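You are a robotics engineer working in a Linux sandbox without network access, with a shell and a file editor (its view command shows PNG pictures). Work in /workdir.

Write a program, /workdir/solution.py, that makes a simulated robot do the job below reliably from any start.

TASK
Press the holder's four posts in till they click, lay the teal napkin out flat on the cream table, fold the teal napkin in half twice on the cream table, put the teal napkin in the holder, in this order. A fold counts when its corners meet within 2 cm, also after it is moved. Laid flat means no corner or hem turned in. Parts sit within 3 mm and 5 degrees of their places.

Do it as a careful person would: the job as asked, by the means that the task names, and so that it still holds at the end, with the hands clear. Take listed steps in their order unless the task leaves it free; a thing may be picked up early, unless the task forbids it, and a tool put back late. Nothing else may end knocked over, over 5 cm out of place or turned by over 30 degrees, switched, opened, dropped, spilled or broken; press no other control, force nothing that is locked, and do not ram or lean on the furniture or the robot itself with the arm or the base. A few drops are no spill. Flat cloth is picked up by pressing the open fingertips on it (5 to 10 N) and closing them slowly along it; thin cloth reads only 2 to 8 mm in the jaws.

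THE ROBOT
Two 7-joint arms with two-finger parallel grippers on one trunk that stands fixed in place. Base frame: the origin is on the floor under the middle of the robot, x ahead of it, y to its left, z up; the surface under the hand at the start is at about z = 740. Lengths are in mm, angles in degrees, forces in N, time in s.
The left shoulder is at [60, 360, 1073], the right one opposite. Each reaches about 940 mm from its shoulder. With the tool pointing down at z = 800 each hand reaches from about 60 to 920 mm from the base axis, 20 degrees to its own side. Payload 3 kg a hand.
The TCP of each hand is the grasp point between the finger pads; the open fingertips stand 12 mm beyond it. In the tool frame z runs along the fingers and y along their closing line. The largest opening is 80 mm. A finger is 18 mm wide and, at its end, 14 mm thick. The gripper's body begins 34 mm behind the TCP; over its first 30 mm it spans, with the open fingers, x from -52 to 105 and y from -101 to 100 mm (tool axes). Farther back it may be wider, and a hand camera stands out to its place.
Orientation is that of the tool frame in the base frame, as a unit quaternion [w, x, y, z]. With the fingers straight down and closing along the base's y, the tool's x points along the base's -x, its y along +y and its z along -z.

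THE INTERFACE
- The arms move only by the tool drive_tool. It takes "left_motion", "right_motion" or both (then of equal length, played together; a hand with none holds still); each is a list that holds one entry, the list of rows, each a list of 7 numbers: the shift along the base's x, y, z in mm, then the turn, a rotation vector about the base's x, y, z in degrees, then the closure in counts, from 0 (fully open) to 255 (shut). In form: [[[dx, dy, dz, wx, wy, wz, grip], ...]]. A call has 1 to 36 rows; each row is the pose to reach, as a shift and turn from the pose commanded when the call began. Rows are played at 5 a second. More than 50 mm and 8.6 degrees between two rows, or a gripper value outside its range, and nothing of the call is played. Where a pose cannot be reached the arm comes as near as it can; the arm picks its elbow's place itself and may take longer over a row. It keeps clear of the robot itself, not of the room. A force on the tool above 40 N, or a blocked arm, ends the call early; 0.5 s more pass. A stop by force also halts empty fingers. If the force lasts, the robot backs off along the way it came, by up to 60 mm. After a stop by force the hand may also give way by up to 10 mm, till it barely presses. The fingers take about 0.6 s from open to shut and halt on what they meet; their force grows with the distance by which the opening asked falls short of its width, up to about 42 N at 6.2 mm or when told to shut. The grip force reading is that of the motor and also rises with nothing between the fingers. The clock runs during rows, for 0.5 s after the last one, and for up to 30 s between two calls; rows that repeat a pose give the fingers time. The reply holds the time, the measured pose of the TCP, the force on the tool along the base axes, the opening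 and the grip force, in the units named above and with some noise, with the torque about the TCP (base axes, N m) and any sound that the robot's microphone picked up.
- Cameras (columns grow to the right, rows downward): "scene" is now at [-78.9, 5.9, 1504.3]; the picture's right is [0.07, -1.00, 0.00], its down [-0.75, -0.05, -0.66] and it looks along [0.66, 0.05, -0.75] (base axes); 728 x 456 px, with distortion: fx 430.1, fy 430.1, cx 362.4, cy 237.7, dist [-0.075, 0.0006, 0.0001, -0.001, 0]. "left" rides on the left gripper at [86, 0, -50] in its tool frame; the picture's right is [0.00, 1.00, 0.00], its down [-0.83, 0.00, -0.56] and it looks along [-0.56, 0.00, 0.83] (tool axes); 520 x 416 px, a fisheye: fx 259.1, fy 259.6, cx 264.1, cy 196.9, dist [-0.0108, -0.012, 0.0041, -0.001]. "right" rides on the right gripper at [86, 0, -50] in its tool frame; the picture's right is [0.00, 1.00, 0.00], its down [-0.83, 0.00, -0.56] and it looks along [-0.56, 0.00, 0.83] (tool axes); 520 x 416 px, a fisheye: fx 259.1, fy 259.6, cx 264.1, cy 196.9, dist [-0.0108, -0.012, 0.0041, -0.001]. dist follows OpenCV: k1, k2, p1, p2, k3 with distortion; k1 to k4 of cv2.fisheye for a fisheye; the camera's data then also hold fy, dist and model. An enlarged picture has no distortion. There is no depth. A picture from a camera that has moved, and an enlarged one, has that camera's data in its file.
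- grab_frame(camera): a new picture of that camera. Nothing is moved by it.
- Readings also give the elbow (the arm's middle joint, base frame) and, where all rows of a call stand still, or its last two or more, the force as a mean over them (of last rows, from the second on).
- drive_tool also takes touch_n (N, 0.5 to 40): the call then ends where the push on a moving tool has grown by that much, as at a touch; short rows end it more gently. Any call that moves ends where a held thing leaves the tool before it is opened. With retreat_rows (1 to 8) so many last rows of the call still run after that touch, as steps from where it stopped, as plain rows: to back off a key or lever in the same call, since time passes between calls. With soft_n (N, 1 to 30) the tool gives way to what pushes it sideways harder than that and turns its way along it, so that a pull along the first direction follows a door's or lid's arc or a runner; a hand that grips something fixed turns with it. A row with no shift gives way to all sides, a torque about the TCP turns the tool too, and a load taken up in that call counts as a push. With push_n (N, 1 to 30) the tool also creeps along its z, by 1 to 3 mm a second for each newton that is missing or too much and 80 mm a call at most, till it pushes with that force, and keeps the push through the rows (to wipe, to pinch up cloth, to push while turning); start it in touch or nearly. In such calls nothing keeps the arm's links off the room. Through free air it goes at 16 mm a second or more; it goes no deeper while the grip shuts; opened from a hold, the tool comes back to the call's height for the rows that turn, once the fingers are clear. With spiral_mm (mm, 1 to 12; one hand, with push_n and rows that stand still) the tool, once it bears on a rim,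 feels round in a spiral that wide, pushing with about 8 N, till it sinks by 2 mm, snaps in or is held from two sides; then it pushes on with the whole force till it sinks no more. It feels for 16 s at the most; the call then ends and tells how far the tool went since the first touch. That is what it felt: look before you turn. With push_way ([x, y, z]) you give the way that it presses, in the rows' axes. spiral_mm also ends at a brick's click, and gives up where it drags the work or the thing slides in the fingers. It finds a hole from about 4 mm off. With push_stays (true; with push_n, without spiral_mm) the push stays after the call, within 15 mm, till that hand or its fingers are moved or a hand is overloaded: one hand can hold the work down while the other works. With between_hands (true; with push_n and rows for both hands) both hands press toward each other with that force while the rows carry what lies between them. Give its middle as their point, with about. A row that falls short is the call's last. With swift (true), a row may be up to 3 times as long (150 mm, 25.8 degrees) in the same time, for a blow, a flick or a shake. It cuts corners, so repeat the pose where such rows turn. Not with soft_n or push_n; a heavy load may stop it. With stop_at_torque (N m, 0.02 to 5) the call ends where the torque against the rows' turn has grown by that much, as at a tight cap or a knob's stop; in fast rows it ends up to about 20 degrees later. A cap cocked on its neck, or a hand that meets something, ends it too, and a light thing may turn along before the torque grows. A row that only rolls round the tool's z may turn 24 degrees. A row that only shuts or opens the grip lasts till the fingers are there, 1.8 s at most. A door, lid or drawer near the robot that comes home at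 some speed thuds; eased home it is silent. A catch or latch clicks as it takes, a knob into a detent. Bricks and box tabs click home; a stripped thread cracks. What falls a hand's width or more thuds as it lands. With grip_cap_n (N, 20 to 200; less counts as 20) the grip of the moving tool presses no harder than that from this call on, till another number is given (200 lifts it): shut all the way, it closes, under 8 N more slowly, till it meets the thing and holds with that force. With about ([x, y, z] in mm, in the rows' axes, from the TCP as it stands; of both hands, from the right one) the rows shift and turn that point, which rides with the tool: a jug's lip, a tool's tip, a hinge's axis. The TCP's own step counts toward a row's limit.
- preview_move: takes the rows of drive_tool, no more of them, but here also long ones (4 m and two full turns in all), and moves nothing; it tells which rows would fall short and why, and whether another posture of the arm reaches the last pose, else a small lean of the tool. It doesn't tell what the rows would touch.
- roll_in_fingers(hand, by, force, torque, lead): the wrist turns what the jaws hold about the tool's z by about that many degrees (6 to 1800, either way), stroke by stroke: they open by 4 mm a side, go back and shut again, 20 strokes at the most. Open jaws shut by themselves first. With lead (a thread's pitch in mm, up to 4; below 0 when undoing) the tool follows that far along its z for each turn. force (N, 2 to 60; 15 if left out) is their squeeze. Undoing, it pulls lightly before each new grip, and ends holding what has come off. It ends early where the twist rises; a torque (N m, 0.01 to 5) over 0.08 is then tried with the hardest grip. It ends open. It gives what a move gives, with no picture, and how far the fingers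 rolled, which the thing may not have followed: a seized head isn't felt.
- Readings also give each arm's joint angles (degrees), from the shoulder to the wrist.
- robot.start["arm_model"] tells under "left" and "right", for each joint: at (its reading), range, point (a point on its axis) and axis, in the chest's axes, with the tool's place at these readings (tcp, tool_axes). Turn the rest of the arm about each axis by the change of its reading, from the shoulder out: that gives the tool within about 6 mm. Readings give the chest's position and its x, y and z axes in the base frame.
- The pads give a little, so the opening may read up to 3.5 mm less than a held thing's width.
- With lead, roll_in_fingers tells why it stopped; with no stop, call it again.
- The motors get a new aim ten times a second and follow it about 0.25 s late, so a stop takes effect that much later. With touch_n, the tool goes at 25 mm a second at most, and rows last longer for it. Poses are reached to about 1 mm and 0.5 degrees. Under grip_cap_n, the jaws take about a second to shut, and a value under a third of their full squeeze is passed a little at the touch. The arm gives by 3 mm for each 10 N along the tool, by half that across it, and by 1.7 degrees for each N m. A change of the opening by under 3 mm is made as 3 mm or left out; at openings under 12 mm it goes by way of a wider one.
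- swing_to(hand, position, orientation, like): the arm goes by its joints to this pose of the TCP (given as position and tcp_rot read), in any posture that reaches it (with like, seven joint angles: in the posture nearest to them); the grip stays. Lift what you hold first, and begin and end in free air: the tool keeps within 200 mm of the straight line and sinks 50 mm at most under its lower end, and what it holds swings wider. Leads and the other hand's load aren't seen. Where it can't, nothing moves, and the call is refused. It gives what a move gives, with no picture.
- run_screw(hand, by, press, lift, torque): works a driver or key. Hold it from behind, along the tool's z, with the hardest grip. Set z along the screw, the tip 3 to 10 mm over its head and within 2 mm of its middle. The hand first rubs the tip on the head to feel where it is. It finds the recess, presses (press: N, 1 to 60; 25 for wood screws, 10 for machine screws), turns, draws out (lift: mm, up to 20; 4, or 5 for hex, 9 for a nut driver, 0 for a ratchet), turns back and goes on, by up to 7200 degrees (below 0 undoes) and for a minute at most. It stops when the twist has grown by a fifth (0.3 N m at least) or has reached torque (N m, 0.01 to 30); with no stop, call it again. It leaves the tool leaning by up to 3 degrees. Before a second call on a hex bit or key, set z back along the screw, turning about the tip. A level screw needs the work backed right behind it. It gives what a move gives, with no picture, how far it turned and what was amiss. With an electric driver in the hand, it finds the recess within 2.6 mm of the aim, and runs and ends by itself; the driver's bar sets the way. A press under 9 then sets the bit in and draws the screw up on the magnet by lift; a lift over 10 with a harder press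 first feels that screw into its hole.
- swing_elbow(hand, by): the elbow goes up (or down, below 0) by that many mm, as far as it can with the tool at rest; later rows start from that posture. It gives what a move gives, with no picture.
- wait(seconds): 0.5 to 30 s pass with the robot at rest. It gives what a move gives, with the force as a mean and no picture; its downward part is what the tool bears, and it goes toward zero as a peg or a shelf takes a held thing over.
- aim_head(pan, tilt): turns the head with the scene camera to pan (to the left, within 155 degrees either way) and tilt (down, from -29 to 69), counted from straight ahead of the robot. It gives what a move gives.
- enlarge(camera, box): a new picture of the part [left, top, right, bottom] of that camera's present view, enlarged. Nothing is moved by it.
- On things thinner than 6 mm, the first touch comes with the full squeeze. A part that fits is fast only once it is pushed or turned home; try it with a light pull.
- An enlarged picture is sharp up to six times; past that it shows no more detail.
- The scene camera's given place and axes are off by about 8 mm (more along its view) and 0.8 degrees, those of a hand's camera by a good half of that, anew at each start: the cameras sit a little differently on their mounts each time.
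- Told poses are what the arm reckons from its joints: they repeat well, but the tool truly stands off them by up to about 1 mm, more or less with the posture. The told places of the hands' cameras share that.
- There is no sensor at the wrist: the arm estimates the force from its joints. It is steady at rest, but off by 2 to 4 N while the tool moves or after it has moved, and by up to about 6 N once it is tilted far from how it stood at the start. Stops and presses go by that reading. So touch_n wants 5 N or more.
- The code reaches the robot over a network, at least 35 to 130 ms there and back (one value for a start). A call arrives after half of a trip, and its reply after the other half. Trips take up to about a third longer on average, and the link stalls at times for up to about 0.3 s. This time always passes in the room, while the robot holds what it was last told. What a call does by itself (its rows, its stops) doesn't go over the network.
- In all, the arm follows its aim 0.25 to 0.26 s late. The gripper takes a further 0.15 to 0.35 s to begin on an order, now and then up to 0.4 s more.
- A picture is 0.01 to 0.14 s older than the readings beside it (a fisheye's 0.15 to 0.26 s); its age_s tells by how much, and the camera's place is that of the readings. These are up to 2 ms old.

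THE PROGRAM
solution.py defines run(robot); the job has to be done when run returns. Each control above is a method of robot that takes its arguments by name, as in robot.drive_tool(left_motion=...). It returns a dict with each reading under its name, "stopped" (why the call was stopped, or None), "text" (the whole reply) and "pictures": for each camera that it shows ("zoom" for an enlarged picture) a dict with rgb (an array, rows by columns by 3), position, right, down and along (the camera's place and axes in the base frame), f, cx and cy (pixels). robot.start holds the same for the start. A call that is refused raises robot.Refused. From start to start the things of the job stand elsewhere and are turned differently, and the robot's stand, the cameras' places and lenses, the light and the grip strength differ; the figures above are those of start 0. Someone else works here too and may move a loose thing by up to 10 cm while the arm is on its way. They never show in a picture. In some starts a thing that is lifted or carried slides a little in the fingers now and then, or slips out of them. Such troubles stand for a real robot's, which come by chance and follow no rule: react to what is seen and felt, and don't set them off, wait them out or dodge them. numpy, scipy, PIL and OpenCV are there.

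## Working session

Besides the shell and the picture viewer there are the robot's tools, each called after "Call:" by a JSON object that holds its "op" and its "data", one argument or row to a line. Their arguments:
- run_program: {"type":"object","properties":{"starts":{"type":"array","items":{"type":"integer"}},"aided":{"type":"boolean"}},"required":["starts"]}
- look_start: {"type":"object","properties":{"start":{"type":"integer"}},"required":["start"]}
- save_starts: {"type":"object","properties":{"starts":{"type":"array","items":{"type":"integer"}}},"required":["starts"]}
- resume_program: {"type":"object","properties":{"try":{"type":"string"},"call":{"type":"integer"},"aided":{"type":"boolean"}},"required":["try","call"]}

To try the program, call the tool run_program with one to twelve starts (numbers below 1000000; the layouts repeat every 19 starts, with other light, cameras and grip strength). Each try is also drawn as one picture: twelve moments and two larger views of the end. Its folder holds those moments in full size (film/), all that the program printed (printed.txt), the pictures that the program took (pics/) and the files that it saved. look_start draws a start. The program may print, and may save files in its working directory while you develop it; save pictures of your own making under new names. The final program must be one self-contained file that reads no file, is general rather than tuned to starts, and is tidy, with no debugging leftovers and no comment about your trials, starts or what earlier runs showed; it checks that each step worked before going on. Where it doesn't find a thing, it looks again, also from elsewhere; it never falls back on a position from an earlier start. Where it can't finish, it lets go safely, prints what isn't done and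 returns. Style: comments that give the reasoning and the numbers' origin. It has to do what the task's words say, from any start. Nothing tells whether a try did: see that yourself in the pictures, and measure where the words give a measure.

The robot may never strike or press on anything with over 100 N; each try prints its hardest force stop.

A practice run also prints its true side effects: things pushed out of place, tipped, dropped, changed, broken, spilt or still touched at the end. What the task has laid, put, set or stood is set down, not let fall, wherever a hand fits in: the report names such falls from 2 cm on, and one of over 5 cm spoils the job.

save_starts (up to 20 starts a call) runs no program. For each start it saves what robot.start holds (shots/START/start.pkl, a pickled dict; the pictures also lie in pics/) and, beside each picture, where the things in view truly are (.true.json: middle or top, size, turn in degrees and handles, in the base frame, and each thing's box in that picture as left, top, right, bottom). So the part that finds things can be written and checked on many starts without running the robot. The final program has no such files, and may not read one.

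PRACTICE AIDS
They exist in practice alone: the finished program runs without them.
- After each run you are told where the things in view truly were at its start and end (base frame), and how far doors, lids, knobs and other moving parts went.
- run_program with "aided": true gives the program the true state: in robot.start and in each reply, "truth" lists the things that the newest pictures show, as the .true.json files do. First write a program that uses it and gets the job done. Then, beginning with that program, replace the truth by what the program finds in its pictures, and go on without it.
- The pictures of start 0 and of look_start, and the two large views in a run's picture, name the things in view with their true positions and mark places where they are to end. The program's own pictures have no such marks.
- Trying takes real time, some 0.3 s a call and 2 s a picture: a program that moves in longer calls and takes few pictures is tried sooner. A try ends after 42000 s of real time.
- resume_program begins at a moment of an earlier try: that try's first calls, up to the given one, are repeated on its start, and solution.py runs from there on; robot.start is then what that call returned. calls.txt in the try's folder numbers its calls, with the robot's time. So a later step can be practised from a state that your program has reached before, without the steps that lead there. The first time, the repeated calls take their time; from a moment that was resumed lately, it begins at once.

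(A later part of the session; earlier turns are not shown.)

```bash
cd /workdir && cat src/g_napkin.py src/h_main.py
```

```text
# ---- Steps 2 to 4: the napkin ----

WIDEST_HOLD = 340.0     # two corners of a hem are held about 310 apart
FOLD_HANG = 170.0       # how deep a half hangs under the fingertips, less what is in the jaws
TEAL_AREA = (NAPKIN - LINE) ** 2
POINTED = 28.5          # between the bluntness of an open corner and that of one turned in
NEAT, PASSABLE, ASKEW = 12.0, 17.0, 50.0
NEAREST_X = 310.0       # the hands fold up no closer to the trunk


class Napkin:
    """Lays the napkin flat, folds it twice and puts it in the holder."""

    def __init__(self, room):
        self.room, self.rig, self.hands = room, room.rig, Hands(room)
        self.near = room.table[0] - TABLE_SIZE[0] / 2
        self.laid = None    # where the hands last let go, and the way they were going
        self.rim = 0.0      # how much of the pale line shows along the last crease
        self.chance = np.random.default_rng(0)

    def clear_lane(self):
        """Slides the holder to the table's right edge; the work is done between it and the block."""
        room = self.room
        room.slide_holder(np.array([np.clip(room.holder[0], self.near + 150, 660),
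                                    room.table[1] - TABLE_SIZE[1] / 2 + 142, 90 * round(room.holder[2] / 90)]), 15.0, 8.0)
        room.refind_block()
        right = placed(rectangle(HOLDER_SIDE, HOLDER_SIDE), room.holder)[:, 1].max()
        left = placed(rectangle(*BLOCK_SIZE), room.block)[:, 1].min()
        room.lane = min(right + 280, max((right + left) / 2, left - 225))
        log("lane", round(self.room.lane), "near", round(self.near), "between", round(right), round(left)); dump_state(room)  # DEV

    def see(self, tag="", level=TABLE_Z + 2):
        """The napkin's outline from the head, which turns if it has to search."""
        room = self.room
        room.park()
        for aim in HEAD_AIMS:
            view, cream = room.look_from(aim), room.cream["scene"]
            rough = Outline(view, cream, room.table, level)
            if rough.found:
                low, high = rough.points.min(0) - 60, rough.points.max(0) + 60
                view = self.rig.enlarge(view, [(x, y, level) for x in (low[0], high[0]) for y in (low[1], high[1])])
                outline = Outline(view, cream, room.table, level)
                if outline.found:
                    keep(room, tag, view); log("SEE", tag, outline.box.round(), round(outline.length), round(outline.width), "fill", round(outline.fill, 3), "cell", round(outline.least_cell, 2), "area", round(outline.area / 1000), "C", sum(t.true for t in outline.tips), told(self.rig), "t", round(self.rig.now["time_s"]))  # DEV
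                    return outline
        raise Trouble("the napkin is not to be seen")

    def sight(self, outline, pinches, poses):
        """Hovers and returns each hand's (view, shift of the cloth from the outline); None if that fails."""
        if not self.hands.hover(pinches, poses):
            log("  hover failed", self.hands.poses())  # DEV
            return None
        sights = {}
        for hand, pinch in pinches.items():
            view = self.room.look(hand)
            shift, agreement = outline.shift_to(view, self.room.cream[hand], pinch.place)
            keep(self.room, "hover", view, hand); log("  shift", hand, shift, round(agreement, 2))  # DEV
            if agreement < 0.5:     # it has been moved; cloth that is in its place scores 0.8 and more
                return None
            sights[hand] = view, shift
        # Closer than 150 mm the arms dodge each other, and the left one meets the wall: so the hands keep their gap.
        hold = Hold(poses)
        if 0 < hold.gap < 175:
            line = left_of(heading(hold.angle))
            mean = np.mean([shift @ line for _, shift in sights.values()])
            sights = {hand: (view, shift + (mean - shift @ line) * line) for hand, (view, shift) in sights.items()}
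        return sights

    def lay_way(self, hold, end, angle, length, hang, way=1):
        """The way that lifts a cloth of that length, which hangs `hang` deep, and lays it down behind the hands.

        They stop at `end`. Where the reach allows, the hem first touches on a slope of 1 in 3, so it trails and
        cannot tuck under; from then on the hands go ahead faster than they sink, which draws the cloth straight.
        """
        ahead = way * heading(angle)
        for lead in (125, 90, 60, 35, 10):
            start = end - (length + lead) * ahead
            if start[0] > NEAREST_X and hold.poses(start, TOUCH_Z + hang + 35, angle):
                break
        marks = ((length + lead, hang + 5), (length - 25, hang - 50), (55, 32), (22, 9), (0, 8))
        return (hold.lift_way(start, TOUCH_Z + hang + 35, angle),
                [hold.poses(end - back * ahead, TOUCH_Z + z, angle) for back, z in marks])

    # -- laying it flat --

    def open_corner(self, place, out):
        """Brushes out the corner near that place; returns where it is, and whether it then ends in a point."""
        room, found = self.room, None
        for brushed in (False, True):
            stroke = self.hands.stroke(place, out)
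            if stroke is None:
                break
            hand, way = stroke
            room.park([OTHER[hand]])
            room.travel(hand, way[0].at_height(TRAVEL_Z), rest=1)
            view = room.look(hand)
            found = find_corner(view, room.cream[hand], place, out)
            keep(room, "corner", view, hand); log("  corner", hand, place.astype(int), found and (found[0].astype(int), found[1]), corner_truth(self.rig, view, place))  # DEV
            if found is None:
                break
            way, place = [pose.moved(at(found[0] - place, 0)) for pose in way], found[0]
            if not brushed and all(room.clear(hand, pose, 0.0) for pose in way):
                room.travel(hand, way[0].at_height(TRAVEL_Z))
                self.hands.brush(hand, way)
        return place, found is not None and found[1] < POINTED

    def trailed(self, place):
        """How far behind the hands a place lay when they last let go."""
        return 0.0 if self.laid is None else (self.laid[0] - place) @ self.laid[1]

    def lay_flat(self):
        """Takes the napkin up and lays it down till it lies flat, and returns its outline."""
        tucks, by_hem = 0, False
        for _ in range(20):
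            outline = self.see("s0")
            if outline.area > 0.72 * TEAL_AREA and outline.fill > 0.83:
                # Corners that were held by their tips may have turned under; a brush would set that crease.
                every = by_hem or outline.least_cell > 0.78 and outline.area > 0.96 * TEAL_AREA
                corners = [self.open_corner(tip.place, out) for tip, out in sorted(outline.corners(), key=lambda c: c[1][1])
                           if tip.opening < 135 and (every or self.trailed(tip.place) > 190)]
                blunt = [place for place, pointed in corners if not pointed]
                outline = self.see("s0b")
                # A hem turned in leaves its cells under 0.7; ridges left by the fingers take them to 0.72 at worst.
                if (len(corners) == 4 and not blunt and outline.least_cell > 0.7 and outline.fill > 0.935
                        and outline.area > 0.955 * TEAL_AREA):
                    log('FLAT')  # DEV
                    return outline
                for tip in outline.tips:
                    tip.blunt = any(dist(tip.place, place) < 45 for place in blunt)
                tucks += outline.area > 0.85 * TEAL_AREA and any(self.trailed(place) > 190 for place in blunt)
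                log(" blunt", [b.astype(int) for b in blunt], "tucks", tucks)  # DEV
            for _, pinches, angle, way in self.moves(outline):
                by_hem = any(next(iter(pinches.values())).sweep)
                # A corner that stays turned in after hanging free is creased under; face down, it can be brushed open.
                flip = tucks >= (1 if by_hem else 3)
                if self.spread(outline, pinches, angle, -way if flip else way):
                    log(" flipped" * flip)  # DEV
                    tucks, by_hem = (0, False) if flip else (tucks, by_hem)
                    break
            else:
                raise Trouble("no part of the napkin can be reached")
        raise Trouble("the napkin would not lie flat")

    def tip_worth(self, tip):
        """How likely a tip is one of the napkin's corners; they hang lowest, so they trail when it is laid down."""
        if tip.blunt:
            return 0.0
        return ((3.0 if tip.true else np.interp(tip.opening, (60, 100, 140), (1.6, 1.0, 0.2)))
                + np.interp(self.trailed(tip.place), (70, 220), (0, 2)))

    def pair_worth(self, outline, a, b):
        """How likely two tips are the ends of one hem; from those the napkin hangs flat."""
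        span, line = dist(a.place, b.place), unit(b.place - a.place)
        worth = self.tip_worth(a) + self.tip_worth(b) + np.interp(span, (150, 340, 390, 430), (0, 1.5, 1.5, -3))
        # Between opposite corners the outline is much longer than a hem.
        worth += np.interp(abs(wrap(a.along - b.along, outline.girth)), (400, 480), (0, -5))
        # A true corner's hems run off at 135 degrees to its way out.
        return worth + sum(np.interp(tip.out @ way, (-0.96, -0.86, -0.5, -0.2), (-2, 1.5, 1.5, 0))
                           for tip, way in ((a, line), (b, -line)) if tip.true)

    def tip_pinch(self, tip):
        """A blunt tip may be a corner that is turned in; the pinch keeps behind that, or it would set the crease."""
        depth = 48 if tip.blunt else 28 if tip.true else np.interp(tip.opening, (100, 115), (28, 48))
        return Pinch(tip.place - depth * tip.out, angle_of(tip.out) + 90, slack=60)

    def hem_pinches(self, left, right, inward):
        """Each hand rakes its corner along the hem, so that nothing is left beyond the fingers to turn over."""
        along = unit(left.place - right.place)
        return {hand: Pinch(tip.place - SIDE[hand] * (PINCH_JAWS / 2 + 3) * along + 4 * inward,
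                            angle_of(inward), sweep=-SIDE[hand] * along * PINCH_JAWS / 2)
                for hand, tip in (("left", left), ("right", right))}

    def moves(self, outline):
        """(worth, pinches, angle, way) of the ways to take the napkin up and lay it down more open.

        An edge is drawn the way it faces, so the cloth doesn't turn over in the fingers.
        """
        moves = []
        for left, right in itertools.permutations(outline.tips, 2):
            span, angle = dist(left.place, right.place), wrap(angle_of(left.place - right.place) - 90)
            pinches = {"left": self.tip_pinch(left), "right": self.tip_pinch(right)}
            # The arms need more room when one hand is behind the other, and most with the right one ahead.
            if dist(*(pinch.place for pinch in pinches.values())) < np.interp(angle, (-60, -30, 35, 60), (260, 165, 165, 210)):
                continue
            if -60 < angle < 100:
                worth = self.pair_worth(outline, left, right) - abs(angle) / 50
                way = 1 if ((left.place + right.place) / 2 - outline.middle) @ heading(angle) > 0 else -1
                moves.append((worth, pinches, 0, way))
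                if (300 < span < 385 and outline.area > 0.63 * TEAL_AREA
                        and all(tip.opening < 122 and not tip.blunt for tip in (left, right))):
                    moves.append((worth + 3, self.hem_pinches(left, right, -way * heading(angle)), 0, way))
        for tip, hand, angle in itertools.product(outline.tips, HANDS, (-35, -15)):
            moves.append((self.tip_worth(tip) - 1.5 - angle / 70, {hand: self.tip_pinch(tip)}, angle, 1))
        # Some chance keeps a move that achieved nothing from coming again and again.
        return sorted(moves, key=lambda move: -move[0] - 0.6 * self.chance.random())

    def spread(self, outline, pinches, angle, way):
        """Takes the napkin up by those pinches, draws it taut and lays it down; False if no way is found."""
        hands = self.hands
        size = (350.0, 320.0) if len(pinches) == 2 else (450.0, 420.0)
        end = np.array([max(780, self.near + 400) if way > 0 else max(400, self.near + 20), self.room.lane])
        end[1] += 200 * heading(angle)[1]

        def route(hold):
            lift = self.lay_way(hold, end, angle, *size, way)[0]
            hold.gap = hold.gap and max(hold.gap, 290.0 if any(pinches["left"].sweep) else WIDEST_HOLD)
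            return lift + self.lay_way(hold, end, angle, *size, way)[1]

        poses = hands.plan(pinches, route)
        if poses is None:
            return False
        log(" move", "hem" if any(next(iter(pinches.values())).sweep) else "tips", way, {h: p.place.astype(int) for h, p in pinches.items()})  # DEV
        sights = self.sight(outline, pinches, poses)
        if sights is None:
            return True
        poses = {hand: pose.moved(at(sights[hand][1], 0)) for hand, pose in poses.items()}
        hands.pinch(poses)
        for hand, pose in poses.items():
            deeper = pose.moved(at(12 * unit(outline.middle - pose.p[:2]), 0))
            if not hands.holds(hand) and self.room.clear(hand, deeper, 56.0):
                hands.pinch({hand: deeper}, 56.0)
        if all(map(hands.holds, poses)):
            if hands.carry(route(Hold(hands.poses()))[:5], 200):
                hands.draw_taut(WIDEST_HOLD, 8.0)
            log("  hang", round(Hold(hands.poses()).gap), [self.rig.width(h) for h in poses], told(self.rig))  # DEV
            hands.carry(self.lay_way(Hold(hands.poses()), end, angle, *size, way)[1], 150)
            self.laid = end, way * heading(angle)
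        hands.let_go()
        return True

    # -- folding --

    def fold(self, outline, across, insets, jaws, middle, angle):
        """Halves the napkin: both hands pinch the crease and lift it, so the halves hang together, and lay it down.

        `across` is about the direction square to the crease. The folded cloth comes to lie round `middle`,
        with the crease toward `angle`. False if nothing was moved.
        """
        hands = self.hands
        ahead = outline.side(across)[0]
        along, reach = outline.side(across + 90)

        def route(hold):
            return sum(self.lay_way(hold, middle + 73 * heading(angle), angle, NAPKIN / 2 - 5, FOLD_HANG), [])

        for inset in insets:
            pinches = {hand: Pinch(outline.box[:2] + SIDE[hand] * (reach - inset[hand]) * along, angle_of(along), jaws, push=9)
                       for hand in HANDS}
            poses = hands.plan(pinches, route)
            if poses and (inset is insets[-1] or not any(pose.tilt for pose in poses.values())):
                break
        sights = poses and self.sight(outline, pinches, poses)
        if not sights:
            log("  no fold", poses)  # DEV
            return False
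        # The napkin's middle runs along one edge of its middle line: the edge toward the bordered hem.
        offset = LINE / 2 * outline.bordered_way(ahead)
        for hand, (view, shift) in sights.items():
            place = pinches[hand].place + shift
            line = find_line(view, self.room.cream[hand], place - SIDE[hand] * 10 * along, ahead)
            place = place + offset + (0 if line is None else (line - place) @ ahead * ahead)
            poses[hand] = poses[hand].moved(at(place - pinches[hand].place, 0))
        self.rim = 6.0 if offset @ heading(Hold(poses).angle) > 0 else 0.0
        log("  centring", centring(self.rig, poses, ahead, offset))  # DEV
        hands.pinch(poses)
        self.lay_folded(route, jaws, angle, 110)
        return True

    def lay_folded(self, route, jaws, angle, speed):
        """Lifts the pinched crease and lays the cloth down along a route."""
        hands = self.hands
        if all(map(hands.holds, HANDS)):
            way = route(Hold(hands.poses()))
            hands.carry(way[:5], 120, rest=4)
            for h in HANDS: keep(self.room, "hang", self.rig.look(h), h)  # DEV
            log("  hang", [self.rig.width(h) for h in HANDS], told(self.rig))  # DEV
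            hands.carry(way[5:], speed)
        # The trailing fingers stand still as the jaws open, so the crease falls forward.
        hands.let_go(dict.fromkeys(HANDS, jaws / 2 * heading(angle)))

    def fold_first(self, outline):
        """Lays the strip aslant: the hands can't stand behind each other as close as the second fold needs."""
        insets = [{"left": 18, "right": right} for right in (18, 32, 46, 60)]
        return self.fold(outline, 0, insets, 60.0, np.array([max(575, self.near + 215), self.room.lane - 20]), -50)

    def fold_second(self, outline):
        """Wider jaws, for the lower layer's ridge rises less than the upper one's."""
        inset = dict.fromkeys(HANDS, outline.width / 2 - 78)
        return self.fold(outline, outline.box[2], [inset], 72.0, np.array([575.0, 165.0]), 0)

    def strip_misfit(self, outline):
        """About how far the corners are from meeting: each half sticks out by half of it."""
        return max(abs(outline.length - 367), 2 * abs(outline.width - 187), 400 * (0.955 - outline.fill))

    def square_misfit(self, outline):
        return max(2 * abs(outline.length - 190), 2 * abs(outline.width - 183), 400 * (0.955 - outline.fill))

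    def lay_strip_again(self, outline):
        self.lay_again(outline, np.array([max(575, self.near + 215), self.room.lane - 20]), -50, 160)

    def lay_square_again(self, outline):
        self.lay_again(outline, np.array([575.0, 165.0]), 0, 75)

    # -- into the holder --

    def fetch_holder(self):
        """Slides the holder to where both hands reach it, to the right of the folded napkin."""
        room = self.room
        room.slide_holder(np.array([np.clip(room.holder[0], self.near + 150, 590), -140.0, 90 * round(room.holder[2] / 90)]))

    def take_crease(self, outline, facing, spacing, route, angle, speed):
        """Takes the folded napkin up by its crease, which stands up aslant, and lays it down along a route."""
        hands = self.hands
        out, reach = outline.side(facing)
        for jaws, depth, sweep, push in ((34.0, 9, 5, 0), (44.0, 7, 22, PINCH_PUSH)):
            log("  crease", jaws, depth, sweep, push, "rim", self.rim)  # DEV
            inward = (depth - self.rim) * -out
            pinches = {hand: Pinch(outline.box[:2] + reach * out + inward + SIDE[hand] * spacing * left_of(out),
                                   angle_of(out) + 90, jaws, -sweep * out, push=push) for hand in HANDS}
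            poses = hands.plan(pinches, route)
            sights = poses and self.sight(outline, pinches, poses)
            if not sights:
                log("  no crease", poses)  # DEV
                return False
            for hand, (view, shift) in sights.items():
                guess = pinches[hand].place - inward + shift
                edge = find_edge(view, self.room.cream[hand], guess, out)
                log("  edge", guess, edge)  # DEV
                poses[hand] = poses[hand].moved(at((guess if edge is None else edge) + inward - pinches[hand].place, 0))
            held = hands.pinch(poses)
            for h in HANDS: keep(self.room, "crease", self.rig.look(h), h)  # DEV
            self.lay_folded(route, jaws, angle, speed)
            if held:
                break
        return True

    def lay_again(self, outline, middle, angle, spacing):
        def route(hold):
            return sum(self.lay_way(hold, middle + 80 * heading(angle), angle, NAPKIN / 2 - 5, FOLD_HANG + 5), [])

        return self.take_crease(outline, angle, spacing, route, angle, 110)

    def load(self, outline):
        """Lays the napkin down between the posts; its hems come down just behind the nearest one."""
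        holder = self.room.holder
        angle = wrap(holder[2], 90)
        hang = FOLD_HANG
        marks = ((-95, hang + 70), (-102, hang + 5), (-55, hang - 15), (0, 112), (60, 38), (85, 14))

        def route(hold):
            lay = [hold.poses(holder[:2] + s * heading(angle), HOLDER_Z + TIP + z, angle) for s, z in marks]
            lift = hold.lift_way(holder[:2] + marks[0][0] * heading(angle), HOLDER_Z + TIP + marks[0][1], angle)
            return [hold.poses(hold.middle, HOLDER_Z + TIP + marks[0][1], hold.angle)] + [
                poses and {h: pose.at_height(HOLDER_Z + TIP + marks[0][1]) for h, pose in poses.items()} for poses in lift[1:]] + lay[1:]

        return self.take_crease(outline, 0, 76, route, angle, 70)

    def is_loaded(self, outline):
        own = (outline.points - self.room.holder[:2]) @ np.array([heading(self.room.holder[2]), heading(self.room.holder[2] + 90)]).T
        return np.abs(own).max() < 125 and outline.length < 205 and outline.width > 145 and outline.fill > 0.88

    def halve(self, outline, fold, lay_again, misfit):
        """Makes a fold and checks it; returns the folded napkin's outline, or None if it has come out wrong."""
        area = outline.area
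        for _ in range(3):
            fold(outline)
            outline = self.see(fold.__name__)
            if outline.area < 0.92 * area:     # else the crease has not been got hold of
                break
        for _ in range(2):
            log(" misfit", round(misfit(outline)))  # DEV
            if not NEAT < misfit(outline) < ASKEW:
                break
            lay_again(outline)
            outline = self.see("again")
        log(" misfit", round(misfit(outline)))  # DEV
        return outline if misfit(outline) < PASSABLE else None

    def put_in_holder(self):
        """True once the folded napkin is seen to lie between the posts."""
        for _ in range(3):
            self.fetch_holder()
            outline = self.see("fetched")
            if self.square_misfit(outline) > ASKEW:
                break
            self.load(outline)
            if self.is_loaded(self.see("loaded", HOLDER_Z + 6)):
                return True
        return False

    def run(self):
        """Where a step has failed its check, it all begins again with laying the napkin flat."""
        for _ in range(5):
            self.clear_lane()
            outline = self.halve(self.lay_flat(), self.fold_first, self.lay_strip_again, self.strip_misfit)
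            outline = outline and self.halve(outline, self.fold_second, self.lay_square_again, self.square_misfit)
            if outline and self.put_in_holder():
                return
        raise Trouble("the napkin is not folded and in the holder")
# ---- The job ----

def run(robot):
    room = Room(robot)
    left_to_do = ["posts pressed in", "napkin laid flat, folded twice and put in the holder"]
    try:
        if not (room.survey() or room.survey()):
            raise Trouble("the holder's holes could not be made out")
        Posts(room).run()
        left_to_do.pop(0)
        log("posts done", room.rig.now["time_s"])  # DEV
        Napkin(room).run()
        left_to_do.pop(0)
    except Trouble as trouble:
        print(f"Not done: {'; '.join(left_to_do)} ({trouble}).")
    if room.home is not None:
        room.slide_holder(room.home)
    room.park()
    Napkin(room).see("end", HOLDER_Z + 6)  # DEV
```

```bash
cd /workdir && cat src/e_shape.py src/zdev.py src/zlib.py src/z26.py; cat /tmp/off.py /tmp/t11.py src/lg.sh
```

```text
# ---- Making out the napkin ----

NAPKIN = 372.0      # its side; pale lines part it into four by four cells
CELL = 84.0         # the teal of a cell
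LINE = 9.0          # the pale line on two sides of each cell; so two hems have a pale border and two have none


class Tip:
    """A point of the outline: its place, the way out from it, its opening angle, and how far round it lies."""

    def __init__(self, place, out, opening, along):
        self.place, self.out, self.opening, self.along = place, out, opening, along
        self.true = False   # whether it is one of the napkin's own corners
        self.blunt = False  # whether a close look has shown it to be turned in
    def __repr__(self): return f"{'C' if self.true else 't'}{self.place.astype(int)}"  # DEV


def teal_in(view, cream, grid):
    """Which points of a grid the view shows as teal: over about half of the napkin's own tint."""
    tint = view.sample(grid, tints(view, cream))[..., 0] * seen(view, grid)
    return tint < (min(-0.15, 0.45 * np.median(tint[tint < -0.15])) if np.any(tint < -0.15) else -0.15)


class Outline:
    """The napkin as one view shows it, taken to lie at one height."""

    def __init__(self, view, cream, table, level=TABLE_Z + 2):
        chart = self.chart = Chart(table, np.array([360.0, 510.0]), 1.5)
        self.view, self.cream, self.level = view, cream, level
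        self.teal = teal_in(view, cream, chart.grid(level)) & chart.mask(placed(rectangle(*TABLE_SIZE), table))
        # Closing by 14 mm bridges the pale lines.
        size = 2 * round(7 / chart.step) + 1
        whole = cv2.morphologyEx(self.teal.astype(np.uint8), cv2.MORPH_CLOSE,
                                 cv2.getStructuringElement(cv2.MORPH_ELLIPSE, (size, size)))
        contours = cv2.findContours(whole, cv2.RETR_EXTERNAL, cv2.CHAIN_APPROX_NONE)[0]
        contour = max(contours, key=cv2.contourArea, default=np.zeros((1, 1, 2), np.int32))
        self.area = cv2.contourArea(contour) * chart.step ** 2
        self.found = self.area > CELL ** 2
        if self.found:
            points = ndimage.gaussian_filter1d(chart.places(contour[:, 0]), 1.0, axis=0, mode="wrap")
            way = np.r_[0, np.cumsum(np.linalg.norm(np.roll(points, -1, 0) - points, axis=1))]
            marks = np.arange(0, way[-1], 2.0)
            self.points = np.transpose([np.interp(marks, way[:-1], column, period=way[-1]) for column in points.T])
            self.mask, self.girth = chart.mask(self.points), way[-1]
            self.middle = chart.places(np.argwhere(self.mask).mean(0)[::-1])
            self.tips = self.find_tips()
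            self.mark_corners()
            middle, sides, angle = cv2.minAreaRect(self.points.astype(np.float32))
            self.box = np.array([*middle, wrap(angle + 90 * (sides[0] < sides[1]), 180)])    # along its length
            self.length, self.width = max(sides), min(sides)
            self.fill = self.area / np.prod(sides)

    def find_tips(self):
        """The outline's points, judged over 40 mm to each side."""
        back, ahead = np.roll(self.points, 20, 0) - self.points, np.roll(self.points, -20, 0) - self.points
        back, ahead = (v / np.linalg.norm(v, axis=1, keepdims=True) for v in (back, ahead))
        turn = np.degrees(np.arctan2(ahead[:, 0] * back[:, 1] - ahead[:, 1] * back[:, 0], np.sum(ahead * back, 1)))
        opening = (turn * np.sign(cv2.contourArea(self.points.astype(np.float32), True))) % 360
        sharp = (opening == ndimage.minimum_filter1d(opening, 25, mode="wrap")) & (opening < 150)
        return [Tip(self.points[i], unit(-back[i] - ahead[i]), opening[i], 2.0 * i) for i in np.flatnonzero(sharp)]

    def mark_corners(self):
        """A true corner is the tip of a whole cell; a fold cuts its cells short."""
        labels, count = ndimage.label(ndimage.binary_erosion(self.teal & self.mask))
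        # The sixteenth largest patch as a share of a cell; the erosion takes 0.07 off it.
        self.least_cell = np.sort(np.r_[np.zeros(16), np.bincount(labels.ravel())[1:]])[-16] * (self.chart.step / CELL) ** 2
        for label in range(1, count + 1):
            cell = self.chart.places(np.argwhere(labels == label)[:, ::-1]).astype(np.float32)
            if not 0.55 < len(cell) * (self.chart.step / CELL) ** 2 < 1.25:
                continue
            box = cv2.minAreaRect(cell)
            fill = len(cell) * self.chart.step ** 2 / np.prod(box[1])
            if fill < 0.72 or min(box[1]) < 0.7 * CELL or max(box[1]) > 1.2 * CELL:
                continue
            for tip in self.tips:
                for vertex in cv2.boxPoints(box):
                    out = unit(vertex - box[0])
                    if dist(vertex, tip.place) < 17 and tip.opening < 120 and out @ tip.out > 0.9:
                        tip.true, tip.out = True, out

    def corners(self):
        """The tips that lie outermost along the four diagonals of its box, each with that diagonal."""
        ways = [heading(self.box[2] + turn) for turn in (45, 135, 225, 315)]
        return [(max(self.tips, key=lambda tip: tip.place @ out), out) for out in ways]

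    def depth(self, place):
        """How far inside the outline a place lies."""
        return cv2.pointPolygonTest(self.points.astype(np.float32), (float(place[0]), float(place[1])), True)

    def side(self, angle):
        """The way out from the box's side that faces nearest to that angle, and how far out that side lies."""
        turn = 90 * round((angle - self.box[2]) / 90)
        return heading(self.box[2] + turn), (self.width if turn % 180 else self.length) / 2

    def bordered_way(self, along):
        """Of a direction and its opposite, the one whose hem has the pale border: darker and bluer than the table."""
        image = tints(self.view, self.cream, 0.5)
        own = (self.points - self.box[:2]) @ np.array([along, left_of(along)]).T

        def paleness(sign):
            hem = self.points[(sign * own[:, 0] > np.max(sign * own[:, 0]) - 25)
                              & (np.abs(own[:, 1]) < np.abs(own[:, 1]).max() - 30)]
            lines = hem[:, None] + sign * np.array([3, 5, 7, 15, 18, 21])[:, None] * along
            t = self.view.sample(np.dstack([lines, np.full(lines.shape[:2], self.level)]), image)
            return np.median(np.sum((t[:, :3] - t[:, 3:])[..., [0, 2]], axis=(1, 2)))

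        log("  border", round(paleness(1) / 3, 2), round(paleness(-1) / 3, 2))  # DEV
        return min((1, -1), key=paleness) * along

    def shift_to(self, view, cream, place):
        """How far a closer view puts the cloth round that place from here, and how well the two then agree."""
        patch, wide = Chart(place, 90.0, 1.5), Chart(place, 111.0, 1.5)
        grid = patch.grid(self.level)
        close = (teal_in(view, cream, grid) - 0.5) * seen(view, grid)
        cells = self.chart.cells(wide.grid(0)).astype(np.float32)
        own = cv2.remap(self.teal.astype(np.float32), cells[..., 0], cells[..., 1], cv2.INTER_LINEAR) - 0.5
        _, best, _, cell = cv2.minMaxLoc(cv2.matchTemplate(own, close.astype(np.float32), cv2.TM_CCORR))
        return patch.origin - wide.places(cell), best / max(np.sum(close ** 2), 1.0)


def find_corner(view, cream, place, out):
    """The cloth's outermost point near a place, pale border included, and its width 6 mm behind that; or None.

    An open corner is 14 to 27 mm wide there, one that is turned in 30 and more.
    """
    steps = np.arange(-70.0, 70.1, 0.5)
    grid = place + steps[:, None, None] * out + steps[:, None] * left_of(out)
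    grid = np.dstack([grid, np.full(grid.shape[:2], TABLE_Z + 2)])
    teal, visible = teal_in(view, cream, grid), seen(view, grid)
    tint, gap = view.sample(grid, tints(view, cream))[..., 0], ndimage.distance_transform_edt(~teal) * 0.5
    table = (gap > 16) & (gap < 30) & visible
    if not (teal.any() and table.any()):
        return None
    # The border is bluer than the table by 0.06 and more.
    cloth = ndimage.binary_opening((tint < np.median(tint[table]) - 0.04) & (gap < 14) & visible, iterations=3)
    end = max(np.flatnonzero(cloth.sum(1) > 2), default=0)
    if not 12 <= end < len(steps) - 1:
        return None
    return grid[end - 6][cloth[end - 6]].mean(0)[:2] + 3 * out, cloth[end - 12].sum() * 0.5


def tint_across(view, cream, place, across):
    """The red/green tint on a line of 60 mm through a place on the cloth: (steps along it, tints)."""
    steps = np.arange(-30.0, 30.1, 0.5)
    grid = place + steps[:, None] * across + np.arange(-8.0, 8.1, 2.0)[:, None, None] * left_of(across)
    grid = np.dstack([grid, np.full(grid.shape[:2], TABLE_Z + 4)])
    return steps, np.median(view.sample(grid, tints(view, cream))[..., 0], axis=0)


def find_line(view, cream, place, across):
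    """The middle of the pale line that runs by a place, square to `across`; or None."""
    steps, tint = tint_across(view, cream, place, across)
    teal, peak = np.median(tint), ndimage.uniform_filter1d(tint, 12).argmax()
    pale = ndimage.label(tint > (teal + tint[peak]) / 2)[0]
    line = steps[pale == pale[peak]]
    log("  line", round(teal, 2), round(tint[peak], 2), line.min(), line.max())  # DEV
    if tint[peak] - teal < 0.12 or not 0.4 * LINE < np.ptp(line) < 1.8 * LINE:
        return None
    return place + line.mean() * across


def find_edge(view, cream, place, out):
    """Where the teal ends near a place, going that way out; or None."""
    steps, tint = tint_across(view, cream, place, out)
    teal = steps[tint < min(-0.15, 0.45 * tint.min())]
    return place + teal.max() * out if len(teal) and teal.max() < steps[-1] else None
SAVED=[]
def nap(rig):
    t=rig.now.get('truth') or []; t=t['things'] if isinstance(t,dict) else t
    return next((x for x in t if x['name']=='teal napkin'),None)
def corners(rig):
    n=nap(rig); return None if n is None else np.array(n['own_corners'])
def keep(room,tag,v,camera='scene'):
    SAVED.append(dict(tag=tag,camera=camera,picture=v.picture,mount=room.rig.mount[camera],cream=room.cream[camera],truth=nap(room.rig),table=room.table,holder=room.holder,block=room.block))
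    pickle.dump(SAVED,open('seen.pkl','wb'))
def dump_state(room):
    pickle.dump(dict(mount=room.rig.mount,cream=room.cream,table=room.table,holder=room.holder,block=room.block,home=room.home,lane=room.lane,seated=room.seated),open('state.pkl','wb'))
def restore(room):
    import base64
    s=pickle.loads(base64.b64decode(STATE)); room.rig.mount.update(s.pop('mount')); room.__dict__.update(s); dump_state(room)
def told(rig):
    n=nap(rig)
    if n is None: return ''
    C=np.array(n['own_corners']); d=lambda i,j: round(dist(C[i],C[j]))
    return f"| open {n['lies_open']} top {n['top_z']:.0f} hems {d(0,1)} {d(1,2)} {d(2,3)} {d(3,0)} diag {d(0,2)} {d(1,3)} z {C[:,2].astype(int)}"
def centring(rig,poses,ahead,offset):
    C=corners(rig)
    if C is None: return ''
    C=C[:,:2]; s=C@ahead; lo,hi=C[s<s.mean()],C[s>=s.mean()]; a=left_of(ahead); out=[]
    for h,p in poses.items():
        f=lambda S: np.interp(p.p[:2]@a,*zip(*sorted((c@a,c@ahead) for c in S))) if np.ptp(S@a)>100 else (S@ahead).mean()
        out.append(round(float(p.p[:2]@ahead-(f(lo)+f(hi))/2),1))
    return out,'border ok' if (C[0]-C.mean(0))@offset>0 else 'BORDER WRONG'
HOLDERS=np.array([[604, -82], [653, -169], [452, -187], [489, -148], [570, -197], [602, -277], [557, -118], [490, -12], [662, -166], [627, -216], [660, -147], [669, -214], [530, -87], [694, -195], [519, -75], [468, -175], [546, -122], [789, -148], [729, -228]])
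def K(room): return int(np.argmin(np.linalg.norm(HOLDERS-room.home[:2],axis=1)))
def corner_truth(rig,view,place):
    C=corners(rig)
    if C is None: return ''
    k=int(np.argmin(np.linalg.norm(C[:,:2]-place,axis=1))); out=unit(C[k,:2]-C[:,:2].mean(0))
    return f"c{k} out {(C[k,:2]-place)@out:.0f} z {C[k,2]-740:.0f}"
def tc(n,cam='left'):
    n.rig.look(cam); C=corners(n.rig)
    if C is None: n.rig.look('scene'); C=corners(n.rig)
    return C
def kp(n,tag):
    for h in n.hands.pinches: keep(n.room,tag,n.rig.look(h),h); SAVED[-1]['poses']={k:(p.p,p.yaw,p.lean) for k,p in n.hands.poses().items()}
    return corners(n.rig)
    return hold.lift_way(start,TOUCH_Z+L+35,angle)+[hold.poses(hem+s*ahead,TOUCH_Z+z,angle) for s,z in marks]+arc(hold,hem,angle,L,foot,[102,119,135,150,165],28)
def errs(tag,C,pairs,angle):
    F=np.array([at(heading(angle),0),at(heading(angle+90),0),UP])
def rel(n,C,hand,angle):
    F=np.array([at(heading(angle),0),at(heading(angle+90),0),UP]); return [(F@(c-n.rig.pose(hand).p)).astype(int).tolist() for c in C]
def strip_pairs(C):
    k=int(np.argmin(C[:,1])); d=np.linalg.norm(C-C[k],axis=1); s=np.argsort(d)
    return list(s[2:]),list(s[:2])
def spread4(tag,C,angle):
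    F=np.array([at(heading(angle),0),at(heading(angle+90),0),UP]); log('ERR',tag,((C-C.mean(0))@F.T).round().astype(int).tolist(),'max',round(max(dist(p,q) for p in C for q in C)))
def tc(n,cam='left'):
    n.rig.look(cam); C=corners(n.rig)
    if C is None: n.rig.look('scene'); C=corners(n.rig)
    return C
def kp(n,tag):
    for h in n.hands.pinches: keep(n.room,tag,n.rig.look(h),h); SAVED[-1]['poses']={k:(p.p,p.yaw,p.lean) for k,p in n.hands.poses().items()}
    return corners(n.rig)
def arc(hold,hem,angle,L,foot,degs,less=10):
    c=(L+foot)/2; R=c-foot-less
    return [hold.poses(hem+(c+R*math.cos(a))*heading(angle),TOUCH_Z+R*math.sin(a)+4,angle) for a in np.radians(degs)]
def s_way(hold,hem,angle,L,foot,near):
    ahead=heading(angle); c=(L+foot)/2
    for lead in (170,140,110,80,50):
        start=hem-lead*ahead
        if start[0]>NEAREST_X and hold.poses(start,TOUCH_Z+L+35,angle): break
    marks=[(-lead,L+10),(15,L-55),(c+8,L-c-8)]
    return hold.lift_way(start,TOUCH_Z+L+35,angle)+[hold.poses(hem+s*ahead,TOUCH_Z+z,angle) for s,z in marks]+arc(hold,hem,angle,L,foot,[102,119,135,150,165],28)
def errs(tag,C,pairs,angle):
    F=np.array([at(heading(angle),0),at(heading(angle+90),0),UP])
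    log('ERR',tag,[(F@(C[i]-C[j])).round().astype(int).tolist() for i,j in pairs],'max',round(max(dist(p,q) for p in C for q in C)))
def fold1(n,hem,angle,foot=5.,inset=4.,iron=4,over=8.,rim=8.):
    H,rig=n.hands,n.rig; C=tc(n,'scene')[:,:2]; s=np.argsort(C[:,0]); N=sorted(s[:2],key=lambda k:-C[k,1]); Fa=sorted(s[2:],key=lambda k:-C[k,1])
    a=unit(C[N[0]]-C[N[1]]); ah=-left_of(a); jaws=44.; L=374-inset
    P={h:Pinch(C[k]+inset*ah-SIDE[h]*(jaws/2+foot)*a,angle_of(ah),jaws,-SIDE[h]*jaws/2*a) for h,k in zip(HANDS,N)}
    route=lambda hold:s_way(hold,hem,angle,L,inset,n.near)
    poses=H.plan(P,route); log('FOLD1',foot,inset,iron,'t',rig.now['time_s'])
    if poses is None or not H.hover(P,poses): log('no plan',poses); return None
    kp(n,'fhover')
    if not H.pinch(poses): H.let_go(); return None
    H.carry(route(Hold(H.poses()))[:5],180); H.draw_taut(Hold(H.poses()).gap+20,4.)
    H.carry(route(Hold(H.poses()))[5:-3],140); hold=Hold(H.poses())
    for tag,degs in (('arc',[140,152,164]),('over',None)):
        C=kp(n,tag); A,B=C[Fa][:,:2]; a=unit(A-B); ah=-left_of(a); new=(A+B)/2
        log(' ',tag,'corr',np.array([(new-hem)@ah,(new-hem)@a]).round(),round(angle_of(ah),1),'gap',round(hold.gap),H.poses()); hem=new
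        if degs: H.carry(arc(hold,hem,angle_of(ah),L,inset+rim,degs),120)
    mid=hem+(inset+rim)*ah
    H.carry([hold.poses(mid+2*ah,TOUCH_Z+30,angle_of(ah)),hold.poses(mid,TOUCH_Z+8,angle_of(ah))],50)
    pairs=list(zip(N,Fa)); errs('down',kp(n,'down'),pairs,angle)
    sw={h:SIDE[h]*(jaws+over)/2*a for h in HANDS}
    H.press(iron,HANDS); H.work_jaws(jaws+over,sw,8,push_n=iron,push_way=STRAIGHT_DOWN); H.shift(40*UP,speed=60); H.shift(60*UP)
    errs('after',kp(n,'after'),pairs,angle)
    n.see('fold'); return pairs
def strip_pairs(C):
    k=int(np.argmin(C[:,1])); d=np.linalg.norm(C-C[k],axis=1); s=np.argsort(d)
    return list(s[2:]),list(s[:2])
def fold2(n,middle,angle=0.,jaws=64.,inset=9.,cin=14.,push=9,off=0.):
    H,rig=n.hands,n.rig; o=n.see('s1'); C=tc(n,'scene'); free,held=strip_pairs(C[:,:2])
    u=unit((C[free].mean(0)-C[held].mean(0))[:2]); a=left_of(u); low=[max(p,key=lambda k:C[k,:2]@a) for p in (held,free)]
    A=C[low][:,:2].mean(0); A=A+(C[:,:2].mean(0)-A)@u*u+off*u; W=np.max((A-o.points)@a)
    P={h:Pinch(c,angle_of(a),jaws,push=push,tilts=(15,8,0)) for h,c in (('right',A-inset*a),('left',A-(W-cin)*a))}
    route=lambda hold:sum(n.lay_way(hold,middle+73*heading(angle),angle,NAPKIN/2-5,FOLD_HANG),[])
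    poses=H.plan(P,route); log('FOLD2',jaws,inset,push,'W',W,'t',rig.now['time_s'])
    if poses is None or not H.hover(P,poses): log('no plan',poses,P['left'].place,P['right'].place,{h:H.stances(h,p) for h,p in P.items()}); return None
    rel=lambda C,an:[(np.array([at(heading(an),0),at(heading(an+90),0),UP])@(c-rig.pose('left').p)).astype(int).tolist() for c in C[held+free]]
    kp(n,'fhover'); log(' before',rel(C,angle_of(u))); held_=H.pinch(poses); C=kp(n,'held'); log(' held',rel(C,angle_of(u)))
    if not held_: H.let_go(); return None
    way=route(Hold(H.poses())); H.carry(way[:5],120,rest=4); C=kp(n,'hang')
    log(' hang',[rig.width(h) for h in HANDS],rel(C,angle))
    H.carry(way[5:],110); log(' down',rel(kp(n,'down'),angle))
    H.let_go(dict.fromkeys(HANDS,jaws/2*heading(angle)))
    errs('after',kp(n,'after'),[(held[0],free[0]),(held[1],free[0]),(free[1],free[0])],angle)
    n.see('fold'); return True
def run(robot):
    room=Room(robot); restore(room); n=Napkin(room); rig=room.rig; n.see('s0')
    pairs=fold1(n,np.array([500.,room.lane]),0.)
    if pairs: fold2(n,np.array([590.,165.]))
import sys,pickle,numpy as np
sys.path.insert(0,'/workdir/src')
from dev import load_mod
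m=load_mod()
def room_for(run):
    s=pickle.load(open(f'/workdir/runs/{run}/state.pkl','rb'))
    r=m.Room.__new__(m.Room); r.__dict__.update(s); r.in_block=[]
    class R:
        def pose(self,h): return m.PARK[h]
        def can_follow(self,w): return True
    r.rig=R(); return r
exec(open('/tmp/off.py').read())
r=room_for('055_start11'); r.in_block=[0,1,2,3]; n=m.Napkin(r); H=n.hands
t=open('/workdir/src/z29.py').read(); exec(t[:t.index('def errs')],m.__dict__)
poses={'left':m.Pose([545,239,752],-90),'right':m.Pose([546,-83,752],90)}
hold=m.Hold(poses); print(r.lane,r.holder,r.block)
for w in m.s_way(hold,np.array([555.,r.lane-5]),0,304,70,425): print(w, w and [(bool(r.clear(h,p,0)),round(r.leeway(p,0))) for h,p in w.items()])
#!/bin/bash
# usage: lg.sh RUNDIR [sed range | -N for tail] [width] [extra grep -v]
f() { grep -v "ELBOW\|   holder \[\|mounts\|   block \[\|   post \[\|as was asked\|   bar \|   lying \[${4:+\|$4}" $1/log.txt | sed 's/; the commanded pose.*{/ {/; s/stopped in //; s/ lean \[ *-\?0\.[0-9]* *-\?0\.[0-9]* *\]//g; s/np.float64//g; s/array//g; s/\.0\b//g; s/  */ /g' | cut -c1-${3:-150}; }
if [[ $2 == -* ]]; then f "$@" | tail $2; else f "$@" | sed -n "${2:-1,40}p"; fi
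```

Call:
{"op": "resume_program", "data": {
  "try": "060_start11",
  "call": 247,
  "aided": true
}}

```text
start 11: the program ran to its end; ended at 397 s after 3 calls; force stops 0; side effects: none; picture: runs/073_start11/film.png
truly, at the start (base frame, mm): napkin holder middle [669.0, -214.0, 749.0], turned -94.0 degrees; beech post middle [608.0, 372.0, 778.0], turned -101.0 degrees; beech post middle [657.0, 362.0, 778.0], turned -101.0 degrees; beech post middle [706.0, 352.0, 778.0], turned -101.0 degrees; beech post middle [755.0, 342.0, 778.0], turned -101.0 degrees; teal napkin middle [649.0, 181.0, 763.0], its own corners [[565.0, 176.0, 741.0], [666.0, 65.0, 741.0], [644.0, 150.0, 794.0], [603.0, 307.0, 741.0]], 20% lying open; cream table top [770.0, 20.0, 740.0], turned -90.0 degrees; holder top [669.0, -214.0, 758.0], turned -94.0 degrees; drilled block middle [682.0, 357.0, 749.0], turned -101.0 degrees
truly, at the end (base frame, mm): napkin holder middle [658.0, -333.0, 749.0], turned -92.0 degrees; beech post middle [608.0, 373.0, 778.0], turned -101.0 degrees; beech post middle [657.0, 363.0, 778.0], turned -101.0 degrees; beech post middle [706.0, 354.0, 778.0], turned -99.0 degrees; beech post middle [661.0, -211.0, 779.0], turned -120.0 degrees; teal napkin middle [574.0, 107.0, 743.0], its own corners [[496.0, 298.0, 741.0], [503.0, 295.0, 752.0], [486.0, -77.0, 744.0], [480.0, -78.0, 741.0]], 50% lying open; cream table top [770.0, 20.0, 740.0], turned -90.0 degrees; holder top [658.0, -333.0, 758.0], turned -92.0 degrees
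```

```bash
cd /workdir && cat runs/073_start11/log.txt | cut -c1-600; cat runs/073_start11/printed.txt | tail -5
```

```text
SEE s1 [584. 100.  87.] 367 181 fill 0.938 cell 0.0 area 62 C 2 | open 0.5 top 760 hems 13 372 7 376 diag 375 374 z [741 752 744 741] t 396
FOLD2 W 159.6675314289199 None t 396.2
no plan {'right': [(0.8251942370090447, <[505.1 -57.2 752. ] yaw 42 lean [0. 0.]>), (33.82519423700904, <[505.1 -57.2 753.9] yaw 222 lean [-11.1 -10.1]>)], 'left': [(22.96253751987712, <[633.1 -74.2 753.9] yaw 42 lean [11.1 10.1]>), (25.037462480122876, <[633.1 -74.2 753.9] yaw -138 lean [-11.1 -10.1]>)]}
```

```bash
cd /workdir && cat /tmp/seq.py /tmp/top.py /tmp/crop.py; python3 /tmp/top.py 073_start11 2>&1 | tail -3; cat src/build.py src/dev.py; nproc
```

```text
import sys,pickle,cv2,numpy as np
# usage: seq.py run tags(comma) cols scale [from..to]  : pictures in order of taking
run,tags,cols,sc=sys.argv[1],sys.argv[2].split(','),int(sys.argv[3]),float(sys.argv[4]); out=[]
for r in run.split(','):
  D=[d for d in pickle.load(open(f'/workdir/runs/{r}/seen.pkl','rb')) if d['tag'] in tags]
  if len(sys.argv)>5:
    a,b=sys.argv[5].split('..'); D=D[int(a):int(b)+1]
  for d in D:
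    im=d['picture']['rgb'][...,::-1]
    if d['camera']!='scene': im=im[:350,40:480]
    im=cv2.resize(im,(int(440*sc),int(350*sc)),interpolation=cv2.INTER_AREA)
    im=np.clip(255*(im/255.)**.6,0,255).astype(np.uint8)
    cv2.putText(im,f"{r.split('start')[1]} {d['tag']} {d['camera'][0]}",(3,13),0,.45,(0,0,255),1); out.append(im)
while len(out)%cols: out.append(out[0]*0)
cv2.imwrite('/workdir/v/a.png',np.vstack([np.hstack(out[k:k+cols]) for k in range(0,len(out),cols)]))
import sys,pickle,cv2,numpy as np
sys.path.insert(0,'/workdir/src')
from dev import load_mod
m=load_mod()
# usage: top.py cols size run:t1,t2.. ; top-down views of the head's looks
cols,S=int(sys.argv[1]),int(sys.argv[2]); out=[]
for a in sys.argv[3:]:
    run,_,sel=a.partition(':')
    D=[d for d in pickle.load(open(f'/workdir/runs/{run}/seen.pkl','rb')) if d['camera']=='scene']
    idx=range(len(D)) if not sel else [i for s in sel.split(',') for i in (range(int(s.split('..')[0]),min(len(D),int(s.split('..')[1])+1)) if '..' in s else [int(s)])]
    for i in idx:
        d=D[i]; v=m.View(d['picture'],d['mount']); o=m.Outline(v,d['cream'],d['table'])
        half=max(130.,min(250.,o.length/2+45))
        ch=m.Chart(o.box[:2],half,2*half/(S-1))
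        im=v.sample(ch.grid(742))[...,::-1].copy(); im=np.clip(255*(im/255.)**.7,0,255).astype(np.uint8)
        if d['truth']:
            for k,c in enumerate(d['truth']['own_corners']):
                cv2.putText(im,str(k),tuple(int(x)+5 for x in ch.cells(v.on_level(v.project(np.array([c],float)),742)[0])),0,.4,(0,0,255),1)
                cv2.circle(im,tuple(int(x) for x in ch.cells(v.on_level(v.project(np.array([c],float)),742)[0])),4,(0,0,255),1)
        for t in o.tips: cv2.circle(im,tuple(int(x) for x in ch.cells(t.place)),2,(0,255,255) if t.true else (255,0,255),-1)
        cv2.putText(im,f"{run.split('start')[1]}:{i} {d['tag']}",(3,13),0,.45,(0,0,0),1); out.append(im[:S,:S])
while len(out)%cols: out.append(out[0]*0)
cv2.imwrite('/workdir/v/a.png',np.vstack([np.hstack(out[k:k+cols]) for k in range(0,len(out),cols)]))
import sys,pickle,cv2,numpy as np
# usage: crop.py cols scale x0,y0,x1,y1 run:tag:cam[:i] ...
cols,sc=int(sys.argv[1]),float(sys.argv[2]); x0,y0,x1,y1=map(int,sys.argv[3].split(',')); out=[]
for a in sys.argv[4:]:
    run,tags,cam,*i=a.split(':')
    for tag in tags.split(','):
        D=[d for d in pickle.load(open(f'/workdir/runs/{run}/seen.pkl','rb')) if d['tag']==tag and d['camera'][0] in cam]
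        for d in ([D[int(k)] for k in i[0].split(',')] if i else D):
            im=d['picture']['rgb'][y0:y1,x0:x1,::-1]; im=cv2.resize(im,None,fx=sc,fy=sc,interpolation=cv2.INTER_AREA if sc<1 else cv2.INTER_CUBIC)
            im=np.clip(255*(im/255.)**.6,0,255).astype(np.uint8)
            cv2.putText(im,f"{run[:3]}.{run.split('start')[1]} {tag} {d['camera'][0]}",(3,13),0,.45,(0,0,255),1); out.append(im)
while len(out)%cols: out.append(out[0]*0)
cv2.imwrite('/workdir/v/a.png',np.vstack([np.hstack(out[k:k+cols]) for k in range(0,len(out),cols)]))
    from . import _bounded_integers, _common, _pickle
ImportError: Failed to import 'zlib.decompress' - cannot initialise module strings. String compression was configured with the C macro 'CYTHON_COMPRESS_STRINGS=1'.
import sys,glob,re
# usage: build.py main_file [final]
parts=sorted(glob.glob('/workdir/src/[a-y]_*.py'))+[f'/workdir/src/{sys.argv[1]}']
final='final' in sys.argv
if not final: parts.insert(-1,'/workdir/src/zdev.py')
out=[]
for p in parts:
    t=open(p).read()
    if final:
        t=re.sub(r'(?ms)^[ ]*# DEV<\n.*?^[ ]*# DEV>\n','',t)
        t=''.join(l for l in t.splitlines(True) if '# DEV' not in l)
    out.append(t.strip('\n')+'\n')
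st=[a[6:] for a in sys.argv if a.startswith('state=')]
if st:
    import base64; out.append('STATE=%r\n'%base64.b64encode(open(f'/workdir/runs/{st[0]}/state.pkl','rb').read()))
src='\n\n'.join(out)
src=re.sub(r'\n{4,}','\n\n\n',src)
compile(src,'solution.py','exec')
open('/workdir/solution.py','w').write(src)
print(len(src.splitlines()),'lines')
import sys,glob,json,pickle,os
sys.path.insert(0,'/workdir/src')
import numpy as np, cv2
def load_mod():
    import types
    m=types.ModuleType('sol')
    src='\n'.join(open(p).read() for p in sorted(glob.glob('/workdir/src/[a-y]_*.py')))
    open('/tmp/sol_dev.py','w').write(src)
    exec(compile(src,'/tmp/sol_dev.py','exec'),m.__dict__); m.log=lambda *a: (print(*a) if os.environ.get('V') else None)
    return m
def pic(path):
    path=path[:-4] if path.endswith('.png') else path
    p=json.load(open(path+'.json'))
    for k in ('position','right','down','along','dist'):
        if k in p: p[k]=np.array(p[k],float)
    p['rgb']=cv2.imread(path+'.png')[...,::-1].copy(); return p
def sheet(ims,cols,W=None,name='a'):
    out=[]
    for im in ims:
        im=np.asarray(im)
        if im.dtype==bool: im=im.astype(np.uint8)*255
        if im.ndim==2: im=np.dstack([im]*3)
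        im=np.clip(im,0,255).astype(np.uint8)
        if W: im=cv2.resize(im,None,fx=W/im.shape[1],fy=W/im.shape[1],interpolation=cv2.INTER_AREA)
        out.append(im)
    H=max(i.shape[0] for i in out); Wd=max(i.shape[1] for i in out)
    o=np.zeros((H*((len(out)+cols-1)//cols),Wd*cols,3),np.uint8)
    for k,im in enumerate(out): o[k//cols*H:k//cols*H+im.shape[0],k%cols*Wd:k%cols*Wd+im.shape[1]]=im
    cv2.imwrite(f'/workdir/v/{name}.png',o[...,::-1])
from layouts import layout, rect
import re
def mounts(d):
    l=[x for x in open(d+'/log.txt') if 'mounts' in x][0]
    return {c:np.array([float(v) for v in re.findall(r'-?[\d.]+',s)]) for c,s in re.findall(r"'(\w+)': array\(\[([^\]]*)\]",l)}
2
```

```bash
cd /workdir && mv src/zlib.py src/zcom.py && rm -rf src/__pycache__ && sed -i '/^    return hold.lift_way/d; /^def errs/,+1d' src/zcom.py && cat src/zcom.py && python3 /tmp/top.py 1 420 073_start11
```

```text
def tc(n,cam='left'):
    n.rig.look(cam); C=corners(n.rig)
    if C is None: n.rig.look('scene'); C=corners(n.rig)
    return C
def kp(n,tag):
    for h in n.hands.pinches: keep(n.room,tag,n.rig.look(h),h); SAVED[-1]['poses']={k:(p.p,p.yaw,p.lean) for k,p in n.hands.poses().items()}
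    return corners(n.rig)
def rel(n,C,hand,angle):
    F=np.array([at(heading(angle),0),at(heading(angle+90),0),UP]); return [(F@(c-n.rig.pose(hand).p)).astype(int).tolist() for c in C]
def strip_pairs(C):
    k=int(np.argmin(C[:,1])); d=np.linalg.norm(C-C[k],axis=1); s=np.argsort(d)
    return list(s[2:]),list(s[:2])
def spread4(tag,C,angle):
    F=np.array([at(heading(angle),0),at(heading(angle+90),0),UP]); log('ERR',tag,((C-C.mean(0))@F.T).round().astype(int).tolist(),'max',round(max(dist(p,q) for p in C for q in C)))
```

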